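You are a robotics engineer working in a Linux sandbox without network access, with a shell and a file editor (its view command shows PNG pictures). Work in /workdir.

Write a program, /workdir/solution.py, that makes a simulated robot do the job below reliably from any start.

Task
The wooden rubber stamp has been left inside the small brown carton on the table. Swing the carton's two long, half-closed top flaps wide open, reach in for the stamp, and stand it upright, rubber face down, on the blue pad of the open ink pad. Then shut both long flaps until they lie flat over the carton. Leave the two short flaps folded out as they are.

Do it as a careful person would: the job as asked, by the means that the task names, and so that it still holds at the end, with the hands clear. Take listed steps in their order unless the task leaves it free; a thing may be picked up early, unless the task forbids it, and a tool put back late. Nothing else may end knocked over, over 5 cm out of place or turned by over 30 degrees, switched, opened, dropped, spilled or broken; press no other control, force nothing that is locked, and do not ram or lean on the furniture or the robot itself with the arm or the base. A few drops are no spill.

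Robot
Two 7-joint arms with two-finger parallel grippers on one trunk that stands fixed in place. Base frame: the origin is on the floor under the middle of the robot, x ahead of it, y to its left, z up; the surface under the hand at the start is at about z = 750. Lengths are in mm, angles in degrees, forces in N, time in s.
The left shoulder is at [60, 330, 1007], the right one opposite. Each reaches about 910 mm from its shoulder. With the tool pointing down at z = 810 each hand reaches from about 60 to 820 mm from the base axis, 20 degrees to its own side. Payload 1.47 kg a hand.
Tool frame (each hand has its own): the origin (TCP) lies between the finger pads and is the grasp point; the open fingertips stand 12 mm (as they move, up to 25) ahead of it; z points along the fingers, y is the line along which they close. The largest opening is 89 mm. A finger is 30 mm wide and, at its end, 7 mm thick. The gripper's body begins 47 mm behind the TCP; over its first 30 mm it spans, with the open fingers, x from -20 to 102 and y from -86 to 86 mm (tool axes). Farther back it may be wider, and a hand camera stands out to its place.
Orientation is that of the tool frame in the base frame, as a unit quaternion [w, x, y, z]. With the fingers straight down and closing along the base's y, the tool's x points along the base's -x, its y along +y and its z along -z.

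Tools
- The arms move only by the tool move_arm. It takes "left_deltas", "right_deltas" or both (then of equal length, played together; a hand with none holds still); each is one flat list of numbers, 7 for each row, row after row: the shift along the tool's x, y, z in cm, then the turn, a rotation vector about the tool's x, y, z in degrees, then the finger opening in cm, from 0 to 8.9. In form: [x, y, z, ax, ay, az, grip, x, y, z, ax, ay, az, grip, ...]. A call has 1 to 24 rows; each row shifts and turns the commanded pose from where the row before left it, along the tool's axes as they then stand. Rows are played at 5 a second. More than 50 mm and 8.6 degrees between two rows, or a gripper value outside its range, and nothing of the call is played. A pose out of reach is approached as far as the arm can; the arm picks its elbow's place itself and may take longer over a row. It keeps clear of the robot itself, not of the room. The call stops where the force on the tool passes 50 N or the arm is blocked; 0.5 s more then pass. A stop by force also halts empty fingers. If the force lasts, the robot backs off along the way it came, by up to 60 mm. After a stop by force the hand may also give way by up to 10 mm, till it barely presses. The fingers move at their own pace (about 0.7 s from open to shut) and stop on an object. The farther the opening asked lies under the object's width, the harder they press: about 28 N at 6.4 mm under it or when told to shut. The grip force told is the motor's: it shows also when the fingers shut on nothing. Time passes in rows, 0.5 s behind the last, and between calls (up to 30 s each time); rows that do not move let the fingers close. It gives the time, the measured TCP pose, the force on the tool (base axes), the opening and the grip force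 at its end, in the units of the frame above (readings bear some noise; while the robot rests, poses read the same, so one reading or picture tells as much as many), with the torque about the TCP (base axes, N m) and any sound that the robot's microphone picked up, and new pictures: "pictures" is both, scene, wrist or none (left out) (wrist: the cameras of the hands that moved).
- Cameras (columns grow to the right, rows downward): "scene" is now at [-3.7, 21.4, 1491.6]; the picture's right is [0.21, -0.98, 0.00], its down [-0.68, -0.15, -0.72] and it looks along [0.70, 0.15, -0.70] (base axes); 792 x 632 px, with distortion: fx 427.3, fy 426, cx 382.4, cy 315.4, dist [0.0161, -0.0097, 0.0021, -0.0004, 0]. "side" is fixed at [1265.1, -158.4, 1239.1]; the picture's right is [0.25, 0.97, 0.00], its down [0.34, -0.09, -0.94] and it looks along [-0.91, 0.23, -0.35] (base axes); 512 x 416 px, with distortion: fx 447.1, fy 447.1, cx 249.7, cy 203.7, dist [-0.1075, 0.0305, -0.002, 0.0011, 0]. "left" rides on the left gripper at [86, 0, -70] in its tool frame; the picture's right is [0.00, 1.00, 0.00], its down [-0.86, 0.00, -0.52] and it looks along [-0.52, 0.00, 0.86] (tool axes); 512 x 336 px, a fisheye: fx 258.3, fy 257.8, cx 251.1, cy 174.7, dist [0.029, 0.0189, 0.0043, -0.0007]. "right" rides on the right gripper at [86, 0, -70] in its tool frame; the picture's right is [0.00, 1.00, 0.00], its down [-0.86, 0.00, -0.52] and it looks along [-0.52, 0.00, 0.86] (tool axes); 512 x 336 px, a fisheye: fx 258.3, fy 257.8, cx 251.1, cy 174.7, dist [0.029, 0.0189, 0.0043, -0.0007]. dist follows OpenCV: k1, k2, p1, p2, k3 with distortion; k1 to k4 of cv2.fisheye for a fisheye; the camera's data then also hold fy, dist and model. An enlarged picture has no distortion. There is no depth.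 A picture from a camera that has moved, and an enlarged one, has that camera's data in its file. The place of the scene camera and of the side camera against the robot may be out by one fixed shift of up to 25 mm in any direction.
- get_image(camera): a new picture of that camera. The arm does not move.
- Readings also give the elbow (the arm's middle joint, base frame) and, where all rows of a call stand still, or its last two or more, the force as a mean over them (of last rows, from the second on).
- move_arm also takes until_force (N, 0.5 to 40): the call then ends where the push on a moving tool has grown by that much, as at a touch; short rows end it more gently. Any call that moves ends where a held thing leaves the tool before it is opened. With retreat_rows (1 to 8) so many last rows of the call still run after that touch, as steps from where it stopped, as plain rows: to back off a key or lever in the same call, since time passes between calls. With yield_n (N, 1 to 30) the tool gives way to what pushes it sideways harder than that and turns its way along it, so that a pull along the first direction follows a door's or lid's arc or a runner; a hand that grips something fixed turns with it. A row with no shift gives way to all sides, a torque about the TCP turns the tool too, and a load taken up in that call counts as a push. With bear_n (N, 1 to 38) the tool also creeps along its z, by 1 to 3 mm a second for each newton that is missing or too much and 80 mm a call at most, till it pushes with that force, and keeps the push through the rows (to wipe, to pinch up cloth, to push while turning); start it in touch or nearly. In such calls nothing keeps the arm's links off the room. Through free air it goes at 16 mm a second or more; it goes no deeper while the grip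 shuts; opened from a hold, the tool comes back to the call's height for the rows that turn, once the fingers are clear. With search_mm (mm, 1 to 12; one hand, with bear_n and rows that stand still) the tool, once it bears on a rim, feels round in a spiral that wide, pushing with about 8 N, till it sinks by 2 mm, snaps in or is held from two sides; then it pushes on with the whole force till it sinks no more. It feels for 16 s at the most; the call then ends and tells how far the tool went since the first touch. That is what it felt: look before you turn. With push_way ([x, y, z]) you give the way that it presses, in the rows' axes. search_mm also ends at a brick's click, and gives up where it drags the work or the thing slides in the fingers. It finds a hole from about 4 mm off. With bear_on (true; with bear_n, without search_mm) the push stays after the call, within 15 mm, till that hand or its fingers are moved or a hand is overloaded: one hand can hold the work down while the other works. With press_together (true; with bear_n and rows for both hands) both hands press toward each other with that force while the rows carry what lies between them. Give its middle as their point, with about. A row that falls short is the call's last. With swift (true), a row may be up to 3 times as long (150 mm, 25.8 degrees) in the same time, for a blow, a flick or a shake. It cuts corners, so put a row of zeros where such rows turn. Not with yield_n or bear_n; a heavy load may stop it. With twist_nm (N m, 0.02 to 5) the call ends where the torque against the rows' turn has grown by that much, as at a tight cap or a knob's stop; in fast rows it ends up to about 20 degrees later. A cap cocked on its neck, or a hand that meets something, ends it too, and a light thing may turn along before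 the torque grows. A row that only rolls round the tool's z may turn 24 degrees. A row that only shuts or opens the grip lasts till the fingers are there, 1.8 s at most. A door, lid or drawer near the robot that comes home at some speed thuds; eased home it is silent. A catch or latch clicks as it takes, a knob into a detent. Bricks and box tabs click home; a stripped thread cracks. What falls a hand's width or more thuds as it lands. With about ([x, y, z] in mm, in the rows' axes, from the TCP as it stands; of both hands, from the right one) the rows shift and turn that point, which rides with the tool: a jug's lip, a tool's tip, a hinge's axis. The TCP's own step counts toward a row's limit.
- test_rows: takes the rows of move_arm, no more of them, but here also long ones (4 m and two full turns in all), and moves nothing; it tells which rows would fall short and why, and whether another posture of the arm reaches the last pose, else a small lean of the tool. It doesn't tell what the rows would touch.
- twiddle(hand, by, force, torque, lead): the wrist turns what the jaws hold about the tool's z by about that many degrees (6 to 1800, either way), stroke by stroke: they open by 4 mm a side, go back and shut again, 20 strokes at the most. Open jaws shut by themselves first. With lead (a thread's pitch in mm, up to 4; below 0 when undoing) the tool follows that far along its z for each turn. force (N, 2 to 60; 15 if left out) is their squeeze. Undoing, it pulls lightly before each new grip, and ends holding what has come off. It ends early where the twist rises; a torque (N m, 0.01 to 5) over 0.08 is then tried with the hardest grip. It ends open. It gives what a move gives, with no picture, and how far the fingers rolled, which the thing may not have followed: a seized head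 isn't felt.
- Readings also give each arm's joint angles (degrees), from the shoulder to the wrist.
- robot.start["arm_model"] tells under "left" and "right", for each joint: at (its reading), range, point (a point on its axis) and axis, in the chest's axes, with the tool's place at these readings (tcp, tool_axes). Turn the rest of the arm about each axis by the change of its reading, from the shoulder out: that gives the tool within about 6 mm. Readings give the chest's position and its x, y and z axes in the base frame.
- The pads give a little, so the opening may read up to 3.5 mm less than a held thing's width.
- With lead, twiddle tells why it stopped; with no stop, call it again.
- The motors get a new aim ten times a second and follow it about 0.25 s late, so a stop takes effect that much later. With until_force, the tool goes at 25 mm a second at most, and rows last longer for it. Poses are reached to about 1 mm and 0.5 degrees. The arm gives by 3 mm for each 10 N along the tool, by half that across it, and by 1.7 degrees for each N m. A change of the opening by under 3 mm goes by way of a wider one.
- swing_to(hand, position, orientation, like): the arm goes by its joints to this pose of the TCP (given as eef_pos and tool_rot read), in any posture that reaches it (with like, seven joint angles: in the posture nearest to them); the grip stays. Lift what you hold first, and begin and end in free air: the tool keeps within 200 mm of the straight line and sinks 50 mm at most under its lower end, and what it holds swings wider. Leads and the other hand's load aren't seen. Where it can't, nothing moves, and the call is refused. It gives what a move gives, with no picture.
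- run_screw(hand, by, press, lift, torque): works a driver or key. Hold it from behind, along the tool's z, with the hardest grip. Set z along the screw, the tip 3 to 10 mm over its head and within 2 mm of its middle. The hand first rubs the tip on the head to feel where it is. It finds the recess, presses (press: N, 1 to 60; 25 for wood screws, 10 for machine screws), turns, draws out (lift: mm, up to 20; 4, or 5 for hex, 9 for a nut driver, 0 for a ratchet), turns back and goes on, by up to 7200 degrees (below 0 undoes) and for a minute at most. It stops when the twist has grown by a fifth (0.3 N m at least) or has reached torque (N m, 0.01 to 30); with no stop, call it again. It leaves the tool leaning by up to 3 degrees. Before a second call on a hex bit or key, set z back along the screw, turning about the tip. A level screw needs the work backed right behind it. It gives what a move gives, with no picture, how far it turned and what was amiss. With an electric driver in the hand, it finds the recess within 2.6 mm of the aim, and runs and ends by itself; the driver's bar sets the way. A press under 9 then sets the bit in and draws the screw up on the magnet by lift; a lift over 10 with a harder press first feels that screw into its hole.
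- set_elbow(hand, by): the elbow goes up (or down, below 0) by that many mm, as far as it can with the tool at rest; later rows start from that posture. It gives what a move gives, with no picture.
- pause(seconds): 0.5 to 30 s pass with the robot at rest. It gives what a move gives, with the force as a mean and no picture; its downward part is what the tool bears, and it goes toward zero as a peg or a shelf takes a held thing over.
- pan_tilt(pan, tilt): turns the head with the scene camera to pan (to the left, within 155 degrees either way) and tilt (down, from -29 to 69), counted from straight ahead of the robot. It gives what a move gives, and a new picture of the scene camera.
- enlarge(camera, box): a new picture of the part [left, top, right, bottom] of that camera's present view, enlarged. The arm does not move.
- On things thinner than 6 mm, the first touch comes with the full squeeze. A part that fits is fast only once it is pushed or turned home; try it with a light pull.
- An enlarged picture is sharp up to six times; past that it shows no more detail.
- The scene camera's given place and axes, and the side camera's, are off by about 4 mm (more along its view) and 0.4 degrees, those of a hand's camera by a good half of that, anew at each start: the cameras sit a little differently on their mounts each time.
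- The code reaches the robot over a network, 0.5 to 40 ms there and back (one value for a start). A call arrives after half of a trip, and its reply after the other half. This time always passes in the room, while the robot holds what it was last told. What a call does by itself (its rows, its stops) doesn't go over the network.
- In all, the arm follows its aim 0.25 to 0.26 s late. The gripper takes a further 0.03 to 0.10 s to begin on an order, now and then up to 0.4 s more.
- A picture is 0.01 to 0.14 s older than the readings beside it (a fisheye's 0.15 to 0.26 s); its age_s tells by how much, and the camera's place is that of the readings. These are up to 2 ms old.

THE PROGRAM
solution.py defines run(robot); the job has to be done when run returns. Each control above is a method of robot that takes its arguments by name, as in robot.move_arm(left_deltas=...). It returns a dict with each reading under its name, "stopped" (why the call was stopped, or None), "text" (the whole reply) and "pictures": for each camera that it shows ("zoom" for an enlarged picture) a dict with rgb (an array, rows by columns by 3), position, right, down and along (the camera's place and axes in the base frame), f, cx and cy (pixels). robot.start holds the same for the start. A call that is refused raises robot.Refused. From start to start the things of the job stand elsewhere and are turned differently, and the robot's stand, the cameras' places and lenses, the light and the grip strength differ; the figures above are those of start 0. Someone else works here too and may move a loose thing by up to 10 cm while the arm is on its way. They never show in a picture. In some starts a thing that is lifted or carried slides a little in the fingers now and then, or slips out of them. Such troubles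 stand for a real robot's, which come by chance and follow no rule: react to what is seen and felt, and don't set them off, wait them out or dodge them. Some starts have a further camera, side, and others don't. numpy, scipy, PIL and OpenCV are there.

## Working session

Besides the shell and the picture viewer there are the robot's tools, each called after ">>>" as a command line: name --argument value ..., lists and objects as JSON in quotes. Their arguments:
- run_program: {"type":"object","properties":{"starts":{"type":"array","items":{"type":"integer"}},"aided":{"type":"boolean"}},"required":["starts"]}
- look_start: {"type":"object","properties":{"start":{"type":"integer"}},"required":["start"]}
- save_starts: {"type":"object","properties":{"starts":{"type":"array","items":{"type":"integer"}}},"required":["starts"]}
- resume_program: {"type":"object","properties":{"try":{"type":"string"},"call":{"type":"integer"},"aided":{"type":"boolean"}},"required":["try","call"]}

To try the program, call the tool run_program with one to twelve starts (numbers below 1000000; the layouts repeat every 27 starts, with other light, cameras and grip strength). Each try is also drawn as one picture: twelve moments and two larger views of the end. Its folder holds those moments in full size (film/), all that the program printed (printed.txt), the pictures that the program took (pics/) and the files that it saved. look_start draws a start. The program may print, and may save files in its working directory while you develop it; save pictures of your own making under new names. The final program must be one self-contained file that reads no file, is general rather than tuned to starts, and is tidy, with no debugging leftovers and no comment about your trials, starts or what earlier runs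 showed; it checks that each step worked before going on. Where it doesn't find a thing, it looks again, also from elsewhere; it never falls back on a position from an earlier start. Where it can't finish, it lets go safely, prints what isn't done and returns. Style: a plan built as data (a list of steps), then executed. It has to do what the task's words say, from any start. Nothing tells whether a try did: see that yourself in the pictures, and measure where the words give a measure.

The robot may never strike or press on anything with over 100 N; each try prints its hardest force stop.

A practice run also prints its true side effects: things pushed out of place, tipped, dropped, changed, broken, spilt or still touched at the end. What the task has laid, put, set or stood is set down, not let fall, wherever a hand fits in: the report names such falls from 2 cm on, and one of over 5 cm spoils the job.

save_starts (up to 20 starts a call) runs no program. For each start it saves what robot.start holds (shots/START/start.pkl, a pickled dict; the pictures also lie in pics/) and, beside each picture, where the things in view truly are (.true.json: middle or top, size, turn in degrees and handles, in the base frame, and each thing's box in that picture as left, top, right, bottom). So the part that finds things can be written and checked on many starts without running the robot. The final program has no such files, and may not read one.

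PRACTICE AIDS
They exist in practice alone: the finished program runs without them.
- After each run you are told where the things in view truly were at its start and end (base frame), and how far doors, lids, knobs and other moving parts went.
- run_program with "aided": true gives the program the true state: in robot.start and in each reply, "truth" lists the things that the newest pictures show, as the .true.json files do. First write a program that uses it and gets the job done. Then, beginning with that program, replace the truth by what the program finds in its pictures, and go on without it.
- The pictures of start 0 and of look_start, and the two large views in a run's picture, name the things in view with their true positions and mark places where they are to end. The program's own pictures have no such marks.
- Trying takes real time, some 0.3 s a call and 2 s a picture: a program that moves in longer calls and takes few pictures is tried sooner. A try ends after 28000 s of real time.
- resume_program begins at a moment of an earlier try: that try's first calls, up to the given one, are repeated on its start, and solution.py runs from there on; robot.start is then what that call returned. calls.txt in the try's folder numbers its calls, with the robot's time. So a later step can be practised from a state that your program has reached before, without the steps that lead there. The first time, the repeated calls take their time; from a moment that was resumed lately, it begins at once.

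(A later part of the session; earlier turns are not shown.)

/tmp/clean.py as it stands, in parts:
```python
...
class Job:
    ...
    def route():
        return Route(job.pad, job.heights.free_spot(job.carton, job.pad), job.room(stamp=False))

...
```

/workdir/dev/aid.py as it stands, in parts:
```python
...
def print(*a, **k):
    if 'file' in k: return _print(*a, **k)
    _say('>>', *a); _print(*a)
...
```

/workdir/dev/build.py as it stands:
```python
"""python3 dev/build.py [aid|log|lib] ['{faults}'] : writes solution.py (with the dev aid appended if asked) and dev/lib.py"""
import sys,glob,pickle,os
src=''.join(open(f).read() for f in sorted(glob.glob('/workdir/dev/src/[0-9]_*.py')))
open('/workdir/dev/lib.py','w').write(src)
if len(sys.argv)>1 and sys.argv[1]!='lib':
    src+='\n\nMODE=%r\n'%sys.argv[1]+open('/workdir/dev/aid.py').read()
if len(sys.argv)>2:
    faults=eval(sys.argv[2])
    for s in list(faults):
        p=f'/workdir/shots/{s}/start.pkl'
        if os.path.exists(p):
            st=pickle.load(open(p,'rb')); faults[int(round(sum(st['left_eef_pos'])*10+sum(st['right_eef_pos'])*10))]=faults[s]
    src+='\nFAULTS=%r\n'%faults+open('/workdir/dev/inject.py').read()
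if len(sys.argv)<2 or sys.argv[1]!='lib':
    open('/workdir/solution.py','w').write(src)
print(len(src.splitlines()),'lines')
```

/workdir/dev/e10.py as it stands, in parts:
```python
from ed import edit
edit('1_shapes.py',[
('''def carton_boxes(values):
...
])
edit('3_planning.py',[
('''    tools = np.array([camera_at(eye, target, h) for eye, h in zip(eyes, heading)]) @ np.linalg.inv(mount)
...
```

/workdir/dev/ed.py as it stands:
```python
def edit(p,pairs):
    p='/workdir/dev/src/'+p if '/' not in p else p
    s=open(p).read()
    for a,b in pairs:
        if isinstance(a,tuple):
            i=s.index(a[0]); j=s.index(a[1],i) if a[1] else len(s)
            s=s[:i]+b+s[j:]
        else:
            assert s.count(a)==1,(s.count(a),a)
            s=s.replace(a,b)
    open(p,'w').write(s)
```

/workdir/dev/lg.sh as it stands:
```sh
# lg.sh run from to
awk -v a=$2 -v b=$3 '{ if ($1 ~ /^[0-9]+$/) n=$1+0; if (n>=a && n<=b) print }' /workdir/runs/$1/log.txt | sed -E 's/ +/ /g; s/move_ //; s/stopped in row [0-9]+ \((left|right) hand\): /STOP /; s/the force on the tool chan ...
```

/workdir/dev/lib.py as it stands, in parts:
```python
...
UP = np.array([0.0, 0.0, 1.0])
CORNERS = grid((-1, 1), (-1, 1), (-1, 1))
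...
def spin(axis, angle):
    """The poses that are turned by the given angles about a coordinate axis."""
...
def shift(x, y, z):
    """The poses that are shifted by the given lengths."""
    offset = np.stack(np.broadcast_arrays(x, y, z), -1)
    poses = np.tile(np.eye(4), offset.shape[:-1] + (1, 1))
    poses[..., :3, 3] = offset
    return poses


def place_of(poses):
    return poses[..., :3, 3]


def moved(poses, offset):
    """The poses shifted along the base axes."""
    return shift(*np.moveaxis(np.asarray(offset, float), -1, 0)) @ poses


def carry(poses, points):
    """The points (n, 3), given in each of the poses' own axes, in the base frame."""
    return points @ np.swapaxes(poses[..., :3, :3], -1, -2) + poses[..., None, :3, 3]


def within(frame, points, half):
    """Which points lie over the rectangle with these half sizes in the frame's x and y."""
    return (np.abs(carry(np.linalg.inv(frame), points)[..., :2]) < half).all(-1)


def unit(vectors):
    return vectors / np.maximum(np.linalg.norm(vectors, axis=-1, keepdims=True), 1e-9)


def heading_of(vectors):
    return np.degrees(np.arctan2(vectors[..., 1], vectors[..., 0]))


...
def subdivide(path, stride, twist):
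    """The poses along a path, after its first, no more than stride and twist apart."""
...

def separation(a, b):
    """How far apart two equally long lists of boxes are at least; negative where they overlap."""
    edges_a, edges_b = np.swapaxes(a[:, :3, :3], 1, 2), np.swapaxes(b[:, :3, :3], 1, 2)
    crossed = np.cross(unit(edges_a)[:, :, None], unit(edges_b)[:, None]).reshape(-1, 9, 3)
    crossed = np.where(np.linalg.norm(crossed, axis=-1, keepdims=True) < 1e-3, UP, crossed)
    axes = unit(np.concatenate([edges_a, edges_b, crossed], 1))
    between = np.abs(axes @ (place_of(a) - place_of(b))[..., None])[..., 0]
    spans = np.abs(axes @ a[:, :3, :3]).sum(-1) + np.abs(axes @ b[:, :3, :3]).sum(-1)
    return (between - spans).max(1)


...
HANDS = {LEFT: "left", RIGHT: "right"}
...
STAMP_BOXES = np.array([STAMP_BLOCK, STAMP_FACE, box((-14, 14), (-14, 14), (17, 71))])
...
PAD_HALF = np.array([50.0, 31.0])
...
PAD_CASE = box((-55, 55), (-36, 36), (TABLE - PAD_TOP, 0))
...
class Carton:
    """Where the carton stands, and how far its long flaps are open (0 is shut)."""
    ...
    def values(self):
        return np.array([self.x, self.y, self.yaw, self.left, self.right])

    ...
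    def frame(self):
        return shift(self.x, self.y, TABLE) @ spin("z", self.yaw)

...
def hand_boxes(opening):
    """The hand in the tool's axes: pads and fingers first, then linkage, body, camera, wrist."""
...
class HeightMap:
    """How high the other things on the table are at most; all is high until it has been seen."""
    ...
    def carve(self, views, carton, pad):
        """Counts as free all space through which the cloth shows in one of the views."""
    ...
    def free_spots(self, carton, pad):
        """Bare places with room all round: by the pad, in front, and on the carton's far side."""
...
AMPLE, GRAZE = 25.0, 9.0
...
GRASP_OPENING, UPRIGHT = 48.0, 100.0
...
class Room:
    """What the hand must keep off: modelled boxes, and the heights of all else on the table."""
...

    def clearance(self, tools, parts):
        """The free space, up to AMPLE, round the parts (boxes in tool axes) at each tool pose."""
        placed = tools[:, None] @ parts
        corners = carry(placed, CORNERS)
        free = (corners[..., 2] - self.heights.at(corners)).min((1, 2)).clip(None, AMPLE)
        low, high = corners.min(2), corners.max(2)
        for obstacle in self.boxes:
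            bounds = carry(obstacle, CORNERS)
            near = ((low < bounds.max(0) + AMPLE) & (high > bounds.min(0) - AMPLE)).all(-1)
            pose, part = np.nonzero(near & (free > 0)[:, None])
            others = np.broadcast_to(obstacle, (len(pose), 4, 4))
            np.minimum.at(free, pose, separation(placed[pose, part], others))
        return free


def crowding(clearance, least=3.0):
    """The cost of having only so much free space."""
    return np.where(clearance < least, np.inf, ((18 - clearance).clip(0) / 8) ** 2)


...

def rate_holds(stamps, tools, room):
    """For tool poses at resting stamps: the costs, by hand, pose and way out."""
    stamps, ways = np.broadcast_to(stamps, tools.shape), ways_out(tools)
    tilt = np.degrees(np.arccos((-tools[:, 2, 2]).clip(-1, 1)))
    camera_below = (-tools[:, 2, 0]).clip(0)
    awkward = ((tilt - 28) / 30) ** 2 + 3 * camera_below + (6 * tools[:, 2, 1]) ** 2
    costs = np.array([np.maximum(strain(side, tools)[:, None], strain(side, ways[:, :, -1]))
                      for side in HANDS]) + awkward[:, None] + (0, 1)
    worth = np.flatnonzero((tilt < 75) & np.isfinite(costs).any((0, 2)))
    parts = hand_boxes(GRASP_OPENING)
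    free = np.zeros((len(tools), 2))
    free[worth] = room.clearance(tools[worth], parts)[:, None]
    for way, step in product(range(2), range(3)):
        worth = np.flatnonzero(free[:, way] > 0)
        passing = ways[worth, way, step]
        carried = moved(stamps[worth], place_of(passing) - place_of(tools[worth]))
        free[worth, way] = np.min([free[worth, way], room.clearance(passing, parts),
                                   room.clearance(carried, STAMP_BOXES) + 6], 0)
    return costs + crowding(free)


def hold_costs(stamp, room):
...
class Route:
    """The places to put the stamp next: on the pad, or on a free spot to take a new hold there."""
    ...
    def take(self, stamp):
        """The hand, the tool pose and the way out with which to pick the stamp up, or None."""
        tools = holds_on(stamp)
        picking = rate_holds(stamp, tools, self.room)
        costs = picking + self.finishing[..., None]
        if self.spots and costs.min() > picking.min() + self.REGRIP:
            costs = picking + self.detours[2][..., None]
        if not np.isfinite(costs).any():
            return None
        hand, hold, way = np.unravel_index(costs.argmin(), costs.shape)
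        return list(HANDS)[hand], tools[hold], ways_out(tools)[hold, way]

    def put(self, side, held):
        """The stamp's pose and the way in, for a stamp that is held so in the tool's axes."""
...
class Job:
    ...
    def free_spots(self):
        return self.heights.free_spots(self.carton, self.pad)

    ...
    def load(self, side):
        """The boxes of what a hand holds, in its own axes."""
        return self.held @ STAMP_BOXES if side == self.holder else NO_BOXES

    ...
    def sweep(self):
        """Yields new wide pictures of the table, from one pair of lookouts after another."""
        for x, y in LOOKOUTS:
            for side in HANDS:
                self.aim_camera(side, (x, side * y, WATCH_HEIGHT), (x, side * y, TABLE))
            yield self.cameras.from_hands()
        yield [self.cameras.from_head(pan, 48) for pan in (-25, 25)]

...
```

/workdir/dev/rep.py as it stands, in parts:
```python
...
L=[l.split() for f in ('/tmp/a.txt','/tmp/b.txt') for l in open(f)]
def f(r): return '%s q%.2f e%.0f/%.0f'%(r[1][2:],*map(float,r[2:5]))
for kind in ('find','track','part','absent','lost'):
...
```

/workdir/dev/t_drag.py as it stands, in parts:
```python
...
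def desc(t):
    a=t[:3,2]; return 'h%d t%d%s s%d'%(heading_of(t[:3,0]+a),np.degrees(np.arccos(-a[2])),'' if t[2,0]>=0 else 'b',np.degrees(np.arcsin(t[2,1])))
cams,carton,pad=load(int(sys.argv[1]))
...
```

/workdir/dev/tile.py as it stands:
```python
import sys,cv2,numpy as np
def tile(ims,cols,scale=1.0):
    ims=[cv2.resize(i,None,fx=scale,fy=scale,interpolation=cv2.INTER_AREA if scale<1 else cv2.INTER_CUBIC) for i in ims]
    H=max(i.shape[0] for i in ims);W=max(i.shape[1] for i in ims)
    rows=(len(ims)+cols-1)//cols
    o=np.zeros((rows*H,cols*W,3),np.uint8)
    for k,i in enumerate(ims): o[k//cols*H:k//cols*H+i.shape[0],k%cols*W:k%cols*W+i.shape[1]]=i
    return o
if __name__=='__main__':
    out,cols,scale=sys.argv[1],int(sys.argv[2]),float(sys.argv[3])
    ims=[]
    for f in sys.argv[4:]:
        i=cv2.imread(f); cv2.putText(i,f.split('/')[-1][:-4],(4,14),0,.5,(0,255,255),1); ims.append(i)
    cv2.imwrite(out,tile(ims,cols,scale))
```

```bash
cd /workdir; cat dev/src/2_vision.py
```

```text
# ---------------------------------------------------------------------------------------------
# Vision: colours tell roughly where a thing is, and its edges tell exactly

# Each colour's hue, how far it may stray from that, and its least strength.
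COLOURS = {"cloth": (5, 27, 0.22), "brown": (-60, 28, 0.22), "blue": (122, 38, 0.28)}
WORK_AREA = ((250.0, 1000.0), (-700.0, 700.0))
# How like a stamp something must look to be worth a second look, and to need none.
LIKELY, CERTAIN = 0.23, 0.35


def edge_strokes(boxes, spacing):
    """Short strokes along the edges of boxes; each two rows are the ends of one stroke."""
    strokes = []
    for shape, axis in product(boxes, range(3)):
        count = int(2 * np.linalg.norm(shape[:3, axis]) / spacing)
        ends = [(2 * (k + end) / count - 1, a, b)
                for a, b, k, end in product((-1, 1), (-1, 1), range(count), (0.45, 0.55))]
        strokes.append(carry(shape, np.roll(np.reshape(ends, (-1, 3)), axis, 1)))
    return np.concatenate(strokes)


def in_sight(eye, points, boxes):
    """Which points (..., n, 3) are not hidden from the eye by the boxes (..., m, 4, 4)."""
    into = np.linalg.inv(boxes).astype(np.float32)
    rays = np.swapaxes(points - eye, -1, -2).astype(np.float32)
    pace = 1 / (into[..., :3, :3] @ rays[..., None, :, :] + 1e-7)
    middle = -(into @ np.float32([*eye, 1]))[..., :3, None] * pace
    enter, leave = (middle - np.abs(pace)).max(-2), (middle + np.abs(pace)).min(-2)
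    inside = leave.clip(0, 1) - enter.clip(0, 1)
    return inside.max(-2, initial=0) * np.linalg.norm(rays, axis=-2) < 1.0


def lattice(xs, ys, step):
    """The points of a grid in the plane z = 0, as an array of columns, rows and coordinates."""
    x, y = np.meshgrid(np.arange(xs[0], xs[1] + 1e-6, step), np.arange(ys[0], ys[1] + 1e-6, step),
                       indexing="ij")
    return np.stack([x, y, np.zeros_like(x)], -1)


def square_round(middle, reach):
    """The limits in x and in y of the square within reach of a point."""
    return np.add.outer(middle, (-reach, reach))


def climb(score, values, steps):
    """Tries all steps up and down from the values, and goes on while the score rises."""
    moves = grid(*[(0, -step, step) if step else (0,) for step in steps])
    for _ in range(8):
        best = score(values + moves).argmax()
        if best == 0:
            break
        values = values + moves[best]
    return values


def peaks(scores, count, spacing):
    """The indices of the highest local maxima of a map."""
    tops = np.argwhere((scores == ndimage.maximum_filter(scores, 2 * spacing + 1)) & (scores > 0))
    return [tuple(top) for top in tops[np.argsort(-scores[tuple(tops.T)])[:count]]]


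class View:
    """A picture with its camera, and with the boxes that stand in the foreground."""

    def __init__(self, picture, foreground):
        self.picture, self.foreground, self.edge_maps = picture, foreground, {}
        self.size = np.array(picture["rgb"].shape[1::-1])
        self.pose = shift(*picture["position"])
        self.pose[:3, :3] = np.column_stack([picture[axis] for axis in ("right", "down", "along")])
        self.eye = place_of(self.pose)

    def past(self, boxes):
        """The same view with more boxes in the foreground."""
        return View(self.picture, np.concatenate([self.foreground, boxes]))

    def project(self, points):
        """The pixels of points; far outside the picture for those that the lens can't show."""
        x, y, z = np.moveaxis((points - self.eye) @ self.pose[:3, :3], -1, 0)
        lens = self.picture
        aside = np.sqrt(x * x + y * y) + 1e-9
        if lens.get("model") == "fisheye":
            angle = np.arctan2(aside, z)
            bent = angle * np.polyval([*lens["dist"][::-1], 1], angle ** 2) / aside
            a, b, shown = x * bent, y * bent, angle < 1.4
        else:
            a, b, shown = x / z.clip(1e-3), y / z.clip(1e-3), aside < 1.8 * z
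            if "dist" in lens:
                k1, k2, p1, p2, k3 = lens["dist"]
                square = (a * a + b * b).clip(0, 4)
                bent = np.polyval([k3, k2, k1, 1], square) + 2 * (p1 * b + p2 * a)
                a, b = a * bent + p2 * square, b * bent + p1 * square
        pixels = np.stack([lens["f"] * a + lens["cx"],
                           lens.get("fy", lens["f"]) * b + lens["cy"]], -1)
        return np.where(shown[..., None], pixels, -1e4)

    def scale_at(self, point):
        """The pixels for each mm of a thing at that point."""
        return self.picture["f"] / np.linalg.norm(point - self.eye)

    @staticmethod
    def sample(image, pixels):
        """The image's values at the pixels, and zero outside it."""
        flat = pixels.reshape(-1, 2).astype(np.float32)
        block = np.resize(flat, (len(flat) // 1000 + 1, 1000, 2))
        values = cv2.remap(image, block, None, cv2.INTER_LINEAR)
        return values.reshape(-1, *image.shape[2:])[:len(flat)].reshape(
            pixels.shape[:-1] + image.shape[2:])

    @cached_property
    def unhidden(self):
        """A mask of the picture without its border and its foreground."""
        mask = np.zeros(self.size[::-1], np.float32)
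        mask[3:-3, 3:-3] = 1
        skin = grid(*[np.linspace(-1, 1, 7)] * 3)
        for part in self.foreground:
            pixels = self.project(carry(part, skin))
            pixels = pixels[pixels[:, 0] > -1e4]
            holds_eye = np.abs(carry(np.linalg.inv(part), self.eye[None])).max() < 1.2
            if len(pixels) > 2 and not holds_eye:
                cv2.fillConvexPoly(mask, cv2.convexHull(pixels.round().astype(np.int32)), 0)
        return mask

    def shades(self, blur, floor):
        """The brightness, redness and blueness of each pixel, as logarithms."""
        smooth = cv2.GaussianBlur(self.picture["rgb"].astype(np.float32), (0, 0), blur)
        red, green, blue = np.moveaxis(np.log(smooth + floor), -1, 0)
        return np.stack([(red + green + blue) / 3, red - green, blue - green], -1)

    @cached_property
    def masks(self):
        """For each colour a mask of the pixels that have it."""
        shades = self.shades(1.0, 4)
        hue, strength = heading_of(shades[..., 1:]), np.linalg.norm(shades[..., 1:], axis=-1)
        masks = {name: (np.abs(wrap(hue - middle)) < stray) & (strength > least)
                 for name, (middle, stray, least) in COLOURS.items()}
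        masks["dark"] = shades[..., 0] < np.median(shades[..., 0][self.unhidden > 0]) - 0.55
        return {name: self.unhidden * mask for name, mask in masks.items()}

    def shows(self, colour, points):
        """For each point, 1 where the picture has that colour there and else 0."""
        return self.sample(self.masks[colour], self.project(points))

    def edges(self, blur):
        """For each pixel the squared slopes of the shades, in units of the picture's grain."""
        blur = round(2 ** (round(2 * np.log2(max(blur, 0.8))) / 2), 2)
        if blur not in self.edge_maps:
            weighted = self.shades(blur, 12) * np.float32([1, 0.8, 0.8])
            down, right = np.gradient(weighted, axis=(0, 1))
            tensor = np.stack([right * right, right * down, down * down], -1).sum(-2)
            grain = np.median((tensor[..., 0] + tensor[..., 2])[self.unhidden > 0])
            self.edge_maps[blur] = np.dstack([tensor / (6 * grain + 1e-9), self.unhidden])
        return self.edge_maps[blur]

    def support(self, strokes, blur):
        """For each stroke how well an edge runs along it (0 to 1), and whether it can be seen."""
        pixels = self.project(strokes)
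        first, second = pixels[..., ::2, :], pixels[..., 1::2, :]
        u, v = np.moveaxis(unit(second - first), -1, 0)
        edges = self.edges(blur * self.scale_at(strokes.reshape(-1, 3).mean(0)))
        xx, xy, yy, seen = np.moveaxis(self.sample(edges, (first + second) / 2), -1, 0)
        along = (xx * u * u + 2 * xy * u * v + yy * v * v).clip(0)
        strength = (np.sqrt((xx + yy - along).clip(0)) - 1.5 * np.sqrt(along)).clip(0)
        return strength / (strength + 1), seen


class Model:
    """A thing whose outline can be laid over pictures for any values of its free quantities."""

    def boxes(self, values):
        """The boxes with which the thing hides parts of itself."""
        raise NotImplementedError

    def strokes(self, values, eye):
        """The strokes along the thing's outline, as seen from the eye."""
        raise NotImplementedError

    def visible(self, view, values, screens):
        """Which strokes neither the thing itself nor the screens hide."""
        points = self.strokes(values, view.eye)[..., ::2, :]
        boxes = self.boxes(values)
        screens = np.broadcast_to(screens, boxes.shape[:-3] + screens.shape)
        return in_sight(view.eye, points, np.concatenate([boxes, screens], -3))

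    def evidence(self, views, values, blur, screens=NO_BOXES, visible=None):
        """The summed support of all strokes that can be seen, and their number."""
        total = count = 0.0
        for k, view in enumerate(views):
            support, seen = view.support(self.strokes(values, view.eye), blur)
            seen = seen * (visible[k] if visible else self.visible(view, values, screens))
            total, count = total + (support * seen).sum(-1), count + seen.sum(-1)
        return total, count

    def quality(self, views, values, blur, screens=NO_BOXES):
        """The mean support of the strokes that can be seen."""
        total, count = self.evidence(views, values, blur, screens)
        return total / (count + 5)

    def refine(self, views, values, steps, blurs, screens=NO_BOXES, leeway=np.inf):
        """Fits the values to ever finer edges; the steps are those for a blur of 1 mm.

        A value that strays from zero by its leeway costs as much as one stroke can earn.
        """
        for blur in blurs:
            visible = [self.visible(view, values, screens) for view in views]

            def score(trials):
                total, count = self.evidence(views, trials, blur, visible=visible)
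                return total - 0.15 * count - ((trials / leeway) ** 2).sum(-1)

            for share in (1.0, 0.4):
                values = climb(score, values, np.array(steps) * blur * share)
        return values


class CartonModel(Model):
    """The values are those of a Carton."""
    BODY, FLAP = edge_strokes(CARTON_BODY, 16), edge_strokes([LONG_FLAP], 12)

    def boxes(self, values):
        return carton_boxes(values)

    def strokes(self, values, eye):
        frame, *flaps = carton_frames(values)
        return np.concatenate([carry(frame, self.BODY), *(carry(f, self.FLAP) for f in flaps)], -2)


def scan_flap(views, carton, flap):
    """The angle at which a flap's rim lies on edges, and neither cloth nor hollow shows in it."""
    angles = np.arange(0, FLAP_LIMIT + 1)
    frames = carton.flap_frame(flap, angles)
    strokes = CartonModel.FLAP.reshape(-1, 2, 3)
    rim = strokes[(strokes[:, 0, 1] < -8) & (np.abs(strokes[:, 0, 2]) < 1)].reshape(-1, 3)
    face = carry(frames, lattice((-100, 100), (-78, -18), 20).reshape(-1, 3) + CARD * UP)
    screens = np.delete(carton.boxes, FLAP_INDEX[flap], 0)
    scores = np.zeros(len(angles))
    for view in views:
        support, seen = view.support(carry(frames, np.array([[rim], [rim + CARD * UP]])), 1.1)
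        seen = seen[0] * in_sight(view.eye, carry(frames, rim[::2] + CARD / 2 * UP), screens)
        outside = ((view.eye - place_of(frames)) * frames[:, :3, 2]).sum(-1, keepdims=True) > 0
        amiss = view.shows("cloth", face) + outside * view.shows("dark", face)
        scores += (((support.max(0) - 0.35) * seen).sum(-1)
                   - (amiss * in_sight(view.eye, face, screens)).sum(-1) / 2)
    return float(angles[scores.argmax()])


def spot_carton(views, carton, reach):
    """Roughly where, within reach of its last place, a carton with such flaps is."""
    def cardness(points):
        card, cloth = (sum(view.shows(colour, points) for view in views)
                       for colour in ("brown", "cloth"))
        return (card - cloth) / np.maximum(card + cloth, 1)

    step, levels = 10.0, TABLE + np.array([10.0, 65.0, 125.0])
    ground = lattice(*square_round((carton.x, carton.y), reach + 250), step)
    maps = [cardness(ground + level * UP).astype(np.float32) for level in levels]
    patch = lattice((-250, 250), (-250, 250), step)
    outward = -np.cos(np.radians([carton.left, carton.right]))
    left, right = CARTON_WIDTH / 2 + FLAP_DEPTH * outward.clip(0)
    found = []
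    for yaw in np.arange(-45, 46, 7.5) + carton.yaw:
        u, v, _ = np.moveaxis(carry(spin("z", -yaw), patch), -1, 0)
        along, across = np.abs(u) < CARTON_LENGTH / 2, np.abs(v) < CARTON_WIDTH / 2
        top = (across & (np.abs(u) < CARTON_LENGTH / 2 + SHORT_FLAP_DEPTH)
               | along & (-right < v) & (v < left))
        scores = 0
        for shape, level in zip((along & across, along & across, top), maps):
            rim = ndimage.binary_dilation(shape, iterations=4) & ~shape
            template = (shape / shape.sum() - 0.5 * rim / rim.sum()).astype(np.float32)
            scores = scores + cv2.matchTemplate(level, template, cv2.TM_CCORR) / len(levels)
        cell = np.unravel_index(scores.argmax(), scores.shape)
        x, y = np.array(cell) * step - reach + (carton.x, carton.y)
        found.append((scores.max(), replace(carton, x=x, y=y, yaw=yaw)))
    score, carton = max(found, key=itemgetter(0))
    return carton if score > 0.5 else None


def fit_carton(views, carton, flaps):
    """The carton's exact place and the angles of the given flaps, or None if it isn't seen."""
    model, steps = CartonModel(), (1, 1, 0.4, 0, 0)

    def with_flaps(values):
        fitted = Carton(*values)
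        for flap in flaps:
            fitted = fitted.with_angle(flap, scan_flap(views, fitted, flap))
        return fitted

    spotted = spot_carton(views, carton, 130)
    if spotted is None:
        return None
    leads = np.array([model.refine(views, lead.values, steps, (8, 4, 2))
                      for lead in (carton, spotted)])
    carton = with_flaps(leads[model.quality(views, leads, 2).argmax()])
    carton = with_flaps(model.refine(views, carton.values, steps, (2, 1.2)))
    return carton if model.quality(views, carton.values, 1.5) > 0.2 else None


class PadModel(Model):
    """The values are a shift and a turn on the table, from a pose."""
    STROKES = np.concatenate([edge_strokes([box(*np.outer(PAD_HALF, (-1, 1)), (0, 0))], 6),
                              edge_strokes([PAD_CASE], 8)])
    AREA = lattice((-68, 68), (-50, 50), 4).reshape(-1, 3)
    BEYOND = (np.abs(AREA[:, :2]) - PAD_HALF).max(1)

    def __init__(self, pad):
        self.pad = pad

    def pose(self, values):
        x, y, yaw = np.moveaxis(values, -1, 0)
        return self.pad @ shift(x, y, 0) @ spin("z", yaw)

    def boxes(self, values):
        return self.pose(values)[..., None, :, :] @ PAD_CASE

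    def strokes(self, values, eye):
        return carry(self.pose(values), self.STROKES)

    def likeness(self, view, values):
        """How much a place looks like a blue rectangle of the pad's size with a dark rim."""
        pixels = view.project(carry(self.pose(values), self.AREA))
        seen, blue, dark = (view.sample(mask, pixels)
                            for mask in (view.unhidden, view.masks["blue"], view.masks["dark"]))

        def share(mask, zone):
            return mask[..., zone].sum(-1) / (seen[..., zone].sum(-1) + 0.1 * zone.sum())

        return (share(blue, self.BEYOND < -2) - 2 * share(blue, self.BEYOND > 6)
                + 0.3 * share(dark * (1 - blue), np.abs(self.BEYOND - 3) < 2.5))


def spot_blobs(view, colour, area, level, size):
    """The middles of the most distinct patches of a colour and a size, at a level over an area."""
    step = 4.0
    ground = lattice(*area, step) + level * UP
    mask = view.shows(colour, ground).astype(np.float32)
    blobs = (ndimage.gaussian_filter(mask, 0.25 * size / step, mode="constant")
             - ndimage.gaussian_filter(mask, 0.7 * size / step, mode="constant"))
    return [ground[cell] for cell in peaks(blobs, 5, 8) if blobs[cell] > 0.1]


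def spot_pad(views, area):
    """Roughly the pose of the ink pad in the area, or None if nothing there looks like it."""
    found = []
    for view in views:
        for middle in spot_blobs(view, "blue", area, PAD_TOP, 72):
            model = PadModel(shift(*middle))
            score = partial(model.likeness, view)
            trials = grid([0], [0], range(0, 180, 30))
            for values in trials[np.argsort(-score(trials))[:2]]:
                for steps in ((8, 8, 12), (3, 3, 4)):
                    values = climb(score, values, steps)
                found.append((score(values), model.pose(values)))
    likeness, pad = max(found, key=itemgetter(0), default=(0, None))
    return pad if likeness > 0.6 else None


def fit_pad(view, pad):
    """The exact pose of the ink pad where it is thought to be, or None if it isn't seen there."""
    def score(trials):
        return model.likeness(view, trials) - ((trials / leeway) ** 2).sum(-1) / 50

    model, leeway = PadModel(pad), np.array([6.0, 6.0, 8.0])
    values = climb(score, np.zeros(3), (2, 2, 3))
    values = model.refine([view], values, (1, 1, 1.5), (1.5, 0.8), leeway=leeway)
    return model.pose(values) if model.likeness(view, values) > 0.65 else None


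def handle_radius(height):
    """The radius of the largest ball in the stamp's handle at this height."""
    return np.maximum(KNOB_RADIUS - KNOB_TAPER * (KNOB_HEIGHT - height), NECK_RADIUS)


def handle_outline(stamps, eye):
    """Strokes along the outline that the handle shows: round the knob, then down both flanks."""
    knobs, axis = knob_of(stamps)[..., None, :], stamps[..., None, :3, 2]
    ray = unit(knobs - eye)
    aside = np.cross(ray, axis) + 1e-6
    shoulder = np.arccos((-KNOB_TAPER / np.linalg.norm(aside, axis=-1)).clip(-1))
    round_knob = (np.arange(-15, 15).repeat(2) + np.tile((0.4, 0.6), 30)) / 15
    flank = np.tile(np.add.outer((53, 49, 45, 41, 37, 30, 26, 22), (0.5, -0.5)).ravel(), 2)
    heights = np.append(np.full(60, KNOB_HEIGHT), flank)
    angles = (np.append(round_knob, np.repeat((1, -1), 16))
              * np.where(heights > NECK_HEIGHT, shoulder, np.pi / 2))[..., None]
    spokes = np.cross(unit(aside), ray) * np.cos(angles) + unit(aside) * np.sin(angles)
    centres = knobs + axis * (heights - KNOB_HEIGHT)[:, None]
    return centres + spokes * handle_radius(heights)[:, None]


class StampModel(Model):
    """The values are a shift of the knob and turns about it, in the given axes, from a pose."""
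    STROKES = edge_strokes([STAMP_BLOCK], 4.5)
    BALLS = np.array([KNOB_HEIGHT, 46, 37, 29, 22])

    def __init__(self, stamp, axes=np.eye(4)):
        self.axes = moved(axes, knob_of(stamp) - place_of(axes))
        self.local = np.linalg.inv(self.axes) @ stamp

    def pose(self, values):
        x, y, z, roll, pitch, yaw = np.moveaxis(values, -1, 0)
        return (self.axes @ shift(x, y, z) @ spin("x", roll) @ spin("y", pitch) @ spin("z", yaw)
                @ self.local)

    def boxes(self, values):
        return self.pose(values)[..., None, :, :] @ STAMP_BOXES[:2]

    def strokes(self, values, eye):
        pose = self.pose(values)
        return np.concatenate([carry(pose, self.STROKES), handle_outline(pose, eye)], -2)

    def visible(self, view, values, screens):
        points = self.strokes(values, view.eye)[..., ::2, :]
        centres = carry(self.pose(values), np.outer(self.BALLS, UP))
        balls = centres[..., None, :, :] - points[..., None, :]
        back = unit(view.eye - points)[..., None, :]
        miss = balls - back * (balls * back).sum(-1, keepdims=True).clip(0)
        past_handle = (np.linalg.norm(miss, axis=-1) > handle_radius(self.BALLS) - 0.8).all(-1)
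        return super().visible(view, values, screens) & past_handle

    def likeness(self, view, values, blur, screens):
        """How distinct the outlines of block and handle both are from what lies beside them."""
        strokes = self.strokes(values, view.eye)
        across = unit(np.cross(strokes[1::2] - strokes[::2], strokes[::2] - view.eye)).repeat(2, 0)
        support, seen = view.support(strokes + np.multiply.outer((0, -4, -3, 3, 4), across), blur)
        seen = seen[0] * self.visible(view, values, screens)
        distinct = support[0] - 0.7 * support[1:].mean(0)
        parts = np.split(np.array([distinct * seen, seen]), [len(self.STROKES) // 2], 1)
        return np.sqrt(np.prod([max(part.sum(), 0) / (shown.sum() + 15) for part, shown in parts]))

    def settle(self, view, trials, blurs, screens):
        """The likeness and the pose after the best of the trials was fitted on its ground."""
        values = trials[self.quality([view], trials, 1.25 * blurs[0], screens).argmax()]
        values = self.refine([view], values, (1, 1, 0, 0, 0, 2), blurs, screens)
        return self.likeness(view, values, 0.75 * blurs[-1], screens), self.pose(values)


def roundness(view, knobs):
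    """How well a knob's round outline shows at each place, but for the gap of its neck."""
    angles = np.radians(np.arange(0, 360, 10).repeat(2) + np.tile((-1, 1), 36))
    ray = unit(knobs - view.eye)[..., None, :]
    first = unit(np.cross(ray, (0.3, 0.9, 0.3)))
    spokes = first * np.cos(angles)[:, None] + np.cross(ray, first) * np.sin(angles)[:, None]
    support, seen = view.support(knobs[..., None, :] + KNOB_RADIUS * spokes, 1.1)
    return ndimage.uniform_filter1d(support * seen, 24, mode="wrap").max(-1)


def find_stamp(view, near, reach, grounds, screens):
    """The likeness and the pose of what looks most like a resting stamp within reach of a point.

    The grounds are the rectangles (frame, half sizes) on which it may rest.
    """
    turns, found = grid(*[[0]] * 5, range(0, 360, 8)), []
    for (frame, half), posture in product(grounds, POSTURES.values()):
        middle = carry(np.linalg.inv(frame), near[None])[0, :2]
        area = np.clip(square_round(middle, reach).T, -half, half).T
        places = carry(frame, lattice(*area, 2.5) + knob_of(posture)[2] * UP)
        possible = in_sight(view.eye, places, screens) & (np.ptp(area, axis=1) > 0).all()
        possible &= view.sample(view.unhidden - view.masks["cloth"], view.project(places)) > 0.5
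        for cover, size in grounds:
            if 0 < cover[2, 3] - frame[2, 3] < 30:
                possible &= ~within(cover, places, size)
        if not possible.any():
            continue
        scores = np.zeros(possible.shape)
        scores[possible] = roundness(view, places[possible])
        for cell in peaks(scores, 5, 3):
            stamp = frame @ posture
            model = StampModel(moved(stamp, places[cell] - knob_of(stamp)), frame)
            found.append((*model.settle(view, turns, (1.2,), screens), frame))
    found.sort(key=itemgetter(0), reverse=True)
    fits = [StampModel(stamp, frame).settle(view, turns[:1], (0.9, 0.6), screens)
            for _, stamp, frame in found[:6]]
    return max(fits, key=itemgetter(0), default=(0, None))


def track_stamp(view, stamp, screens):
    """The exact pose of a stamp that rests at about this pose, maybe a little aslant, or None."""
    shifts = range(-8, 9, 2)
    for tilts in ([0], (-5, 0, 5)):
        trials = grid(shifts, shifts, [0], tilts, tilts, (-6, 0, 6))
        likeness, pose = StampModel(stamp).settle(view, trials, (0.9, 0.6), screens)
        if likeness > LIKELY:
            return pose
    return None


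def fit_held_stamp(views, stamp, tool):
    """The stamp's pose between the fingers, where it may have slid and turned, or None."""
    model = StampModel(stamp, tool)
    values = model.refine(views, np.zeros(6), (1, 0.5, 1, 1.5, 1.5, 1.5), (2.5, 1.4, 0.7),
                          leeway=np.array([4, 5, 4, 3, 5, 4]))
    centred = values * (1, 0, 1, 1, 1, 1)
    return model.pose(centred) if model.quality(views, values, 0.7) > 0.25 else None


class HeightMap:
    """How high the other things on the table are at most; all is high until it has been seen."""
    STEP = 10.0
    LEVELS = TABLE + np.arange(0, 230, 10)
    GROUND = lattice(*WORK_AREA, STEP)

    def __init__(self):
        self.tops = np.full(self.GROUND.shape[:2], self.LEVELS[-1])
        self.bare = np.zeros(self.tops.shape, bool)

    def carve(self, views, carton, pad):
        """Counts as free all space through which the cloth shows in one of the views."""
        space = self.GROUND[:, :, None] + self.LEVELS[:, None] * UP
        free = np.max([view.shows("cloth", space) for view in views], 0) > 0.5
        free[..., -1] = True
        tops = self.LEVELS[free.argmax(-1)]
        self.bare = free[..., 0]
        table = np.zeros(tops.shape, np.uint8)
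        cells = np.argwhere(ndimage.binary_opening(self.bare, iterations=2))[:, ::-1]
        cv2.fillConvexPoly(table, cv2.convexHull(cells.astype(np.int32)), 1)
        modelled = (within(carton.frame, self.GROUND, CARTON_HALF + (120, 50))
                    | within(pad, self.GROUND, PAD_HALF + (30, 100)) & (tops < TABLE + 120))
        tall = (table > 0) & ~modelled & (tops > TABLE + 45)
        self.tops = ndimage.grey_dilation(ndimage.grey_opening(np.where(tall, tops, TABLE), 3), 3)

    def at(self, points):
        """The heights under the points."""
        cells = ((points[..., :2] - self.GROUND[0, 0, :2]) / self.STEP).round().astype(int)
        cells = cells.clip(0, np.array(self.tops.shape) - 1)
        return self.tops[cells[..., 0], cells[..., 1]]

    def free_spots(self, carton, pad):
        """Bare places with room all round: by the pad, in front, and on the carton's far side."""
        def distance_from(cells):
            return ndimage.distance_transform_edt(~cells) * self.STEP

        tall = (self.tops > TABLE) | within(carton.frame, self.GROUND, CARTON_HALF + FLAP_DEPTH)
        taken = ~self.bare | within(pad, self.GROUND, PAD_HALF + (20, 90))
        free = (distance_from(taken) >= 45) & (distance_from(tall) >= 50)
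        free &= within(shift(580, 0, 0), self.GROUND, (200, 520))
        places, cramped = self.GROUND[free][:, :2], (140 - distance_from(tall)[free]).clip(0)
        aims = [(580, pad[1, 3]), (400, 0), (520, 2 * carton.y - pad[1, 3])] if free.any() else []
        return [places[(cramped + np.linalg.norm(places - aim, axis=-1) / 2).argmin()]
                for aim in aims]
```

```bash
cd /workdir; cat dev/t_start.py dev/replay.py; ls shots | tr '\n' ' '; bash dev/lg.sh 025_start130889 52 64 220; grep -o 'rss.*' runs/025_*/log.txt
```

```text
import sys,pickle,time,glob
sys.path.insert(0,'dev')
from col import truth
from lib import *
np.set_printoptions(precision=1,suppress=True,linewidth=200)
class R: pass
def load(s):
    r=R(); r.start=pickle.load(open(f'shots/{s}/start.pkl','rb')); arms=Arms(r); cams=Cameras(r,arms)
    T=truth(s); c=T['rubber stamp']['centre']
    carton=Carton(c[0],c[1],0,42,42)
    p=T['ink padT']; pad=shift(*p['top'])@spin('z',p['yaw'])
    return cams,carton,pad
STARTS=sorted(map(int,[p.split('/')[1] for p in glob.glob('shots/*')]))
if __name__=='__main__':
  for s in STARTS:
    cams,carton,pad=load(s)
    views=[v for k,v in cams.first.items() if k!='side']
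    t=time.time()
    c=spot_carton(views,Carton(600,0,0,42,42),400)
    t1=time.time()
    found=sorted([(round(sc,2),k,v) for k,view in cams.first.items() for sc,v in spot_pads(view,WORK_AREA,carton.boxes)],key=lambda e:-e[0])
    print(s,c and (c.values-carton.values)[:3],'%.1f %.1f'%(t1-t,time.time()-t1),[(sc,k,int(np.linalg.norm(v[:2]-pad[:2,3]))) for sc,k,v in found[:8:2]])
import sys,pickle,glob,time
sys.path.insert(0,'/workdir/dev')
import lib
from lib import *
from tile import tile
np.set_printoptions(precision=1,suppress=True,linewidth=200)
def rich(a):
    if isinstance(a,dict) and 'view' in a:
        p=dict(a['view']); p['rgb']=cv2.imdecode(p['rgb'],1); return View(p,a['fg'])
    if isinstance(a,dict) and 'carton' in a: return Carton(*a['carton'])
    if isinstance(a,list): return [rich(x) for x in a]
    return a
def events(fn,pattern='*'):
    for f in sorted(glob.glob(f'/workdir/runs/{pattern}/ev.pkl')):
        for k,e in enumerate(pickle.load(open(f,'rb'))['ev']):
            if e['fn']==fn: yield f.split('/')[-2]+':%d'%k,e
def event(tag):
    r,k=tag.split(':'); return pickle.load(open(f'/workdir/runs/{r}/ev.pkl','rb'))['ev'][int(k)]
def perr(r,t):
    return min((difference(t,r@spin('z',a)) for a in (0,180)),key=lambda e:np.linalg.norm(e[1]))
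def draw(view,items,text='',gain=1.0,scale=1):
    im=(view.picture['rgb'][...,::-1]*gain).clip(0,255).astype(np.uint8).copy()
    im[view.unhidden==0]=(im[view.unhidden==0]*0.7+(60,0,0)).astype(np.uint8)
    im=cv2.resize(im,None,fx=scale,fy=scale,interpolation=cv2.INTER_CUBIC)
    for model,values,col,screens in items:
        p=view.project(model.strokes(values,view.eye))[::2][model.visible(view,values,screens)]
        for u in (p+.5)*scale-.5: cv2.circle(im,tuple(int(x) for x in u.round()),1,col,-1)
    cv2.putText(im,text,(4,14),0,.5,(0,255,255),1); return im
0 1 10 1008 1015 11 12 13 14 15 16 17 18 19 2 20 21 22 23 24 25 26 3 35 4 42 43 45 49 5 500016 6 62 7 777 8 9  52 80s r [ 526 -294 1096] h2 t32 w88.8 F1.0 J [ 7 -25 -5 133 9 41 0] e1293 
 fit_carton 6 err (([ 2.1, 1.2, -0.1, 1.6, -0.7]), ([ 600. , -140. , 0. , 166.4, 168.7])) 1.8s
== stand the stamp on the ink pad
 56 84s r [ 521 -392 1095] h2 t33 w88.8 F0.6 J [ 6 -25 -16 131 12 44 -15] e1292 
 58 86s l [ 579 -118 966] h-29 t30 w88.9 F1.2 J [ 19 26 26 97 -32 32 33] e1252 
>> stand the stamp on the ink pad: the hand fell short of its aim
 60 87s l [ 570 -121 966] h-29 t30 w88.9 F0.5 J [ 20 25 26 99 -32 32 35] e1254 
 find_stamp 7 err [ 1.3 -0.8 0. ] [ 0. 0. -0.3] q0.38 4.4s
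 63 97s l [ 595 -142 967] h-60 t15 w88.9 F0.4 J [ 19 45 36 64 -23 64 -10] e1181 
 64 98s l [ 596 -142 967] h-60 t15 w47.9 F1.1 J [ 19 45 36 64 -23 64 -10] e1182 
 fit_carton 8 err (([-0.4, -2.4, 0. , 1.6, -0.7]), ([ 600. , -140. , 0. , 166.4, 168.7])) 1.6s
 track_stamp 9 err [ 1.2 -0.8 0. ] [0. 0. 0.8] 0.6s
runs/025_start130889/log.txt:rss 207
runs/025_start169257/log.txt:rss 285
runs/025_start269638/log.txt:rss 217
runs/025_start575709/log.txt:rss 218
runs/025_start649772/log.txt:rss 448
runs/025_start88136/log.txt:rss 215
```

```bash
cd /workdir; sed -n 55,64p runs/025_start130889/calls.txt | cut -c1-400; python3 - <<'E'
import numpy as np
# swept check: block of the stamp on the way down vs open flap edge, layout 21
import sys; sys.path.insert(0,'dev')
from lib import *
c=Carton(650,-40,0,166.7,165.7); pad=shift(682,162,764)@spin('z',-86)
for h in (0,45,60,80,100,110,120,125,130,135,140,150):
    st=moved(pad,(4+h)*UP)
    print(h, round(float(Room(c.boxes,type('H',(),{'at':lambda s,p:np.full(p.shape[:-1],0.)})()).clearance(st[None],STAMP_BOXES)[0]),1))
E
```

```text
55 81.7 s test_rows
56 83.5 s move_arm
57 83.5 s test_rows
58 85.6 s move_arm
59 85.8 s test_rows
60 87.2 s move_arm
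61 87.2 s enlarge
62 94.9 s test_rows
63 97.0 s move_arm
64 98.3 s move_arm
0 25.0
45 14.4
60 10.5
80 10.5
100 9.2
110 -0.6
120 -6.0
125 -3.2
130 -2.2
135 2.8
140 7.8
150 17.8
```

```bash
cd /workdir; export OMP_NUM_THREADS=1 OPENBLAS_NUM_THREADS=1; cp -r dev/src dev/src_025; cp dev/lib.py dev/lib_old.py; python3 - <<'E'
import sys; sys.path.insert(0,'dev')
from ed import edit
edit('1_shapes.py',[(('def separation(a, b):','\n\n# -----'),'''def separation(a, b, sweeps=0.0):
    """How far the boxes a, as they move by the sweeps, stay from the boxes b; below 0 on overlap."""
    half_way = np.broadcast_to(sweeps / 2, place_of(a).shape)
    edges = np.concatenate([a[:, :3, :3], b[:, :3, :3], half_way[..., None]], 2)
    directions, (first, second) = unit(np.swapaxes(edges, 1, 2)), np.triu_indices(7, 1)
    normals = np.cross(directions[:, first], directions[:, second])
    normals = unit(np.where(np.linalg.norm(normals, axis=-1, keepdims=True) < 1e-3, UP, normals))
    between = np.abs(normals @ (place_of(a) + half_way - place_of(b))[..., None])[..., 0]
    return (between - np.abs(normals @ edges).sum(-1)).max(1)
''')])
edit('3_planning.py',[(('    def clearance(self, tools, parts):','        free = (corners'),'''    def clearance(self, tools, parts, sweeps=0.0):
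        """The free space, up to AMPLE, round parts in tool axes, as each tool moves by its sweep."""
        placed, sweeps = tools[:, None] @ parts, np.broadcast_to(sweeps, place_of(tools).shape)
        corners = carry(placed, CORNERS)
        corners = np.concatenate([corners, corners + sweeps[:, None, None]], 2)
'''),
("separation(placed[pose, part], others))","separation(placed[pose, part], others, sweeps[pose]))"),
('''def rate_holds(stamps, tools, room):
    """For tool poses at resting stamps: the costs, by hand, pose and way out."""''',
'''def rate_holds(stamps, tools, room, slack=-4.0):
    """For tool poses at resting stamps: the costs, by hand, pose and way out.

    The slack is added to the free space round the stamp, which must not catch on a flap's edge.
    """'''),
(('    worth = np.flatnonzero((tilt < 75)','    return costs + crowding(free)'),'''    free = np.zeros((len(tools), 2))
    free[(tilt < 75) & np.isfinite(costs).any((0, 2))] = AMPLE
    ends = place_of(ways) - place_of(tools)[:, None, None]
    sweeps, parts = np.diff(ends, axis=2, prepend=0), hand_boxes(GRASP_OPENING)
    for way, leg in product(range(2), range(3)):
        worth = np.flatnonzero(free[:, way] > 0)
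        end, back = ends[worth, way, leg], -sweeps[worth, way, leg]
        round_stamp = room.clearance(moved(stamps[worth], end), STAMP_BOXES, back * (leg > 0))
        free[worth, way] = np.min([free[worth, way], round_stamp + slack,
                                   room.clearance(ways[worth, way, leg], parts, back)], 0)
'''),
("picking = rate_holds(stamp, tools, self.room)","picking = rate_holds(stamp, tools, self.room, slack=6)"),
])
E
sed -n '/^def separation/,/^TABLE/p' dev/src/1_shapes.py; python3 dev/build.py lib
cat > dev/t_routes.py <<'E'
import sys,importlib
from t_start import *
import lib as L
if sys.argv[1]=='old': import lib_old as L
def desc(t):
    a=t[:3,2]; return 'h%d t%d%s'%(heading_of(t[:3,0]+a),np.degrees(np.arccos(-a[2])),'' if t[2,0]>=0 else 'b')
def free(room,tool,way,stamp):
    P=subdivide([tool,*way],3,5); S=moved(stamp,place_of(P)-place_of(tool))
    return '%.0f/%.0f'%(room.clearance(P,hand_boxes(48)).min(),room.clearance(S[16:],STAMP_BOXES).min())
for s in list(map(int,sys.argv[2:])):
    cams,carton,pad=load(s)
    views=[v for k,v in cams.first.items() if k!='side']
    hm=HeightMap(); hm.carve(views,carton,pad); carton=replace(carton,left=167,right=167)
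    room=L.Room(np.concatenate([carton.boxes,[pad@PAD_CASE]]),hm)
    t=time.time(); route=L.Route(pad,hm.free_spots(carton,pad),room); stamp=carton.frame@shift(0,0,4)@spin("z",-90); out=[]
    for k in range(4):
        side,tool,way=route.take(stamp); out.append('take %s %s w%d %s'%(HANDS[side][0],desc(tool),np.linalg.norm(way[0,:2,3]-tool[:2,3])>5,free(room,tool,way,stamp)))
        held=np.linalg.inv(tool)@stamp; stamp,way=route.put(side,held); tool=moved(stamp,4*UP)@np.linalg.inv(held)
        out.append('put %s w%d %s'%(desc(tool),np.linalg.norm(way[0,:2,3]-tool[:2,3])>5,free(room,tool,way,moved(stamp,4*UP))))
        if stamp[2,3]>760 and stamp[2,2]>.9 and within(pad,place_of(stamp)[None],PAD_HALF).all(): break
    print(s,'pad',(pad[:2,3]-carton.values[:2]).round(),'%d'%heading_of(pad[:3,0]),'%.0fs'%(time.time()-t),' | '.join(out),flush=True)
E
(python3 dev/t_routes.py old $(seq 0 26) > /tmp/old.txt 2>&1 &  python3 dev/t_routes.py new $(seq 0 26) > /tmp/new.txt 2>&1; wait); cat /tmp/old.txt; echo; cat /tmp/new.txt
```

```text
def separation(a, b, sweeps=0.0):
    """How far the boxes a, as they move by the sweeps, stay from the boxes b; below 0 on overlap."""
    half_way = np.broadcast_to(sweeps / 2, place_of(a).shape)
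    edges = np.concatenate([a[:, :3, :3], b[:, :3, :3], half_way[..., None]], 2)
    directions, (first, second) = unit(np.swapaxes(edges, 1, 2)), np.triu_indices(7, 1)
    normals = np.cross(directions[:, first], directions[:, second])
    normals = unit(np.where(np.linalg.norm(normals, axis=-1, keepdims=True) < 1e-3, UP, normals))
    between = np.abs(normals @ (place_of(a) + half_way - place_of(b))[..., None])[..., 0]
    return (between - np.abs(normals @ edges).sum(-1)).max(1)


# ---------------------------------------------------------------------------------------------
# The shapes of the things and of the hand

TABLE = 750.0
1770 lines
0 pad [ 13. 446.] 11 4s take l h0 t29 w0 13/25 | put h-79 t29 w0 25/25
1 pad [ 80. 290.] -118 3s take l h0 t29 w0 13/25 | put h-28 t29 w0 25/25
2 pad [-89. 337.] -117 5s take l h0 t14 w0 13/25 | put h-27 t15 w0 25/25
3 pad [ 86. 217.] 116 3s take l h-90 t14 w0 9/25 | put h-74 t15 w1 13/18
4 pad [-27. 308.] -82 5s take l h0 t29 w0 13/25 | put h7 t29 w0 25/25
5 pad [-38. 407.] -38 5s take l h0 t29 w0 13/25 | put h51 t29 w0 25/25
6 pad [ 32. 288.] 1 4s take l h0 t29 w0 13/25 | put h-89 t29 w0 25/25
7 pad [-48. 244.] 73 4s take l h0 t29 w0 13/25 | put h-27 t29 w0 9/25
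Traceback (most recent call last):
  File "/workdir/dev/t_routes.py", line 17, in <module>
    side,tool,way=route.take(stamp); out.append('take %s %s w%d %s'%(HANDS[side][0],desc(tool),np.linalg.norm(way[0,:2,3]-tool[:2,3])>5,free(room,tool,way,stamp)))
    ^^^^^^^^^^^^^
TypeError: cannot unpack non-iterable NoneType object

0 pad [ 13. 446.] 11 6s take l h0 t29 w0 13/25 | put h-79 t29 w0 25/25
1 pad [ 80. 290.] -118 5s take l h0 t29 w0 13/25 | put h-28 t29 w0 25/25
2 pad [-89. 337.] -117 8s take l h0 t14 w0 13/25 | put h-27 t15 w0 25/25
3 pad [ 86. 217.] 116 5s take l h-90 t14 w0 9/25 | put h-74 t15 w1 13/18
4 pad [-27. 308.] -82 8s take l h0 t29 w0 13/25 | put h7 t29 w0 25/25
5 pad [-38. 407.] -38 7s take l h0 t29 w0 13/25 | put h51 t29 w0 25/25
6 pad [ 32. 288.] 1 6s take l h0 t29 w0 13/25 | put h-89 t29 w0 25/25
7 pad [-48. 244.] 73 7s take l h0 t29 w0 13/25 | put h-27 t29 w0 9/25
Traceback (most recent call last):
  File "/workdir/dev/t_routes.py", line 17, in <module>
    side,tool,way=route.take(stamp); out.append('take %s %s w%d %s'%(HANDS[side][0],desc(tool),np.linalg.norm(way[0,:2,3]-tool[:2,3])>5,free(room,tool,way,stamp)))
    ^^^^^^^^^^^^^
TypeError: cannot unpack non-iterable NoneType object
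```

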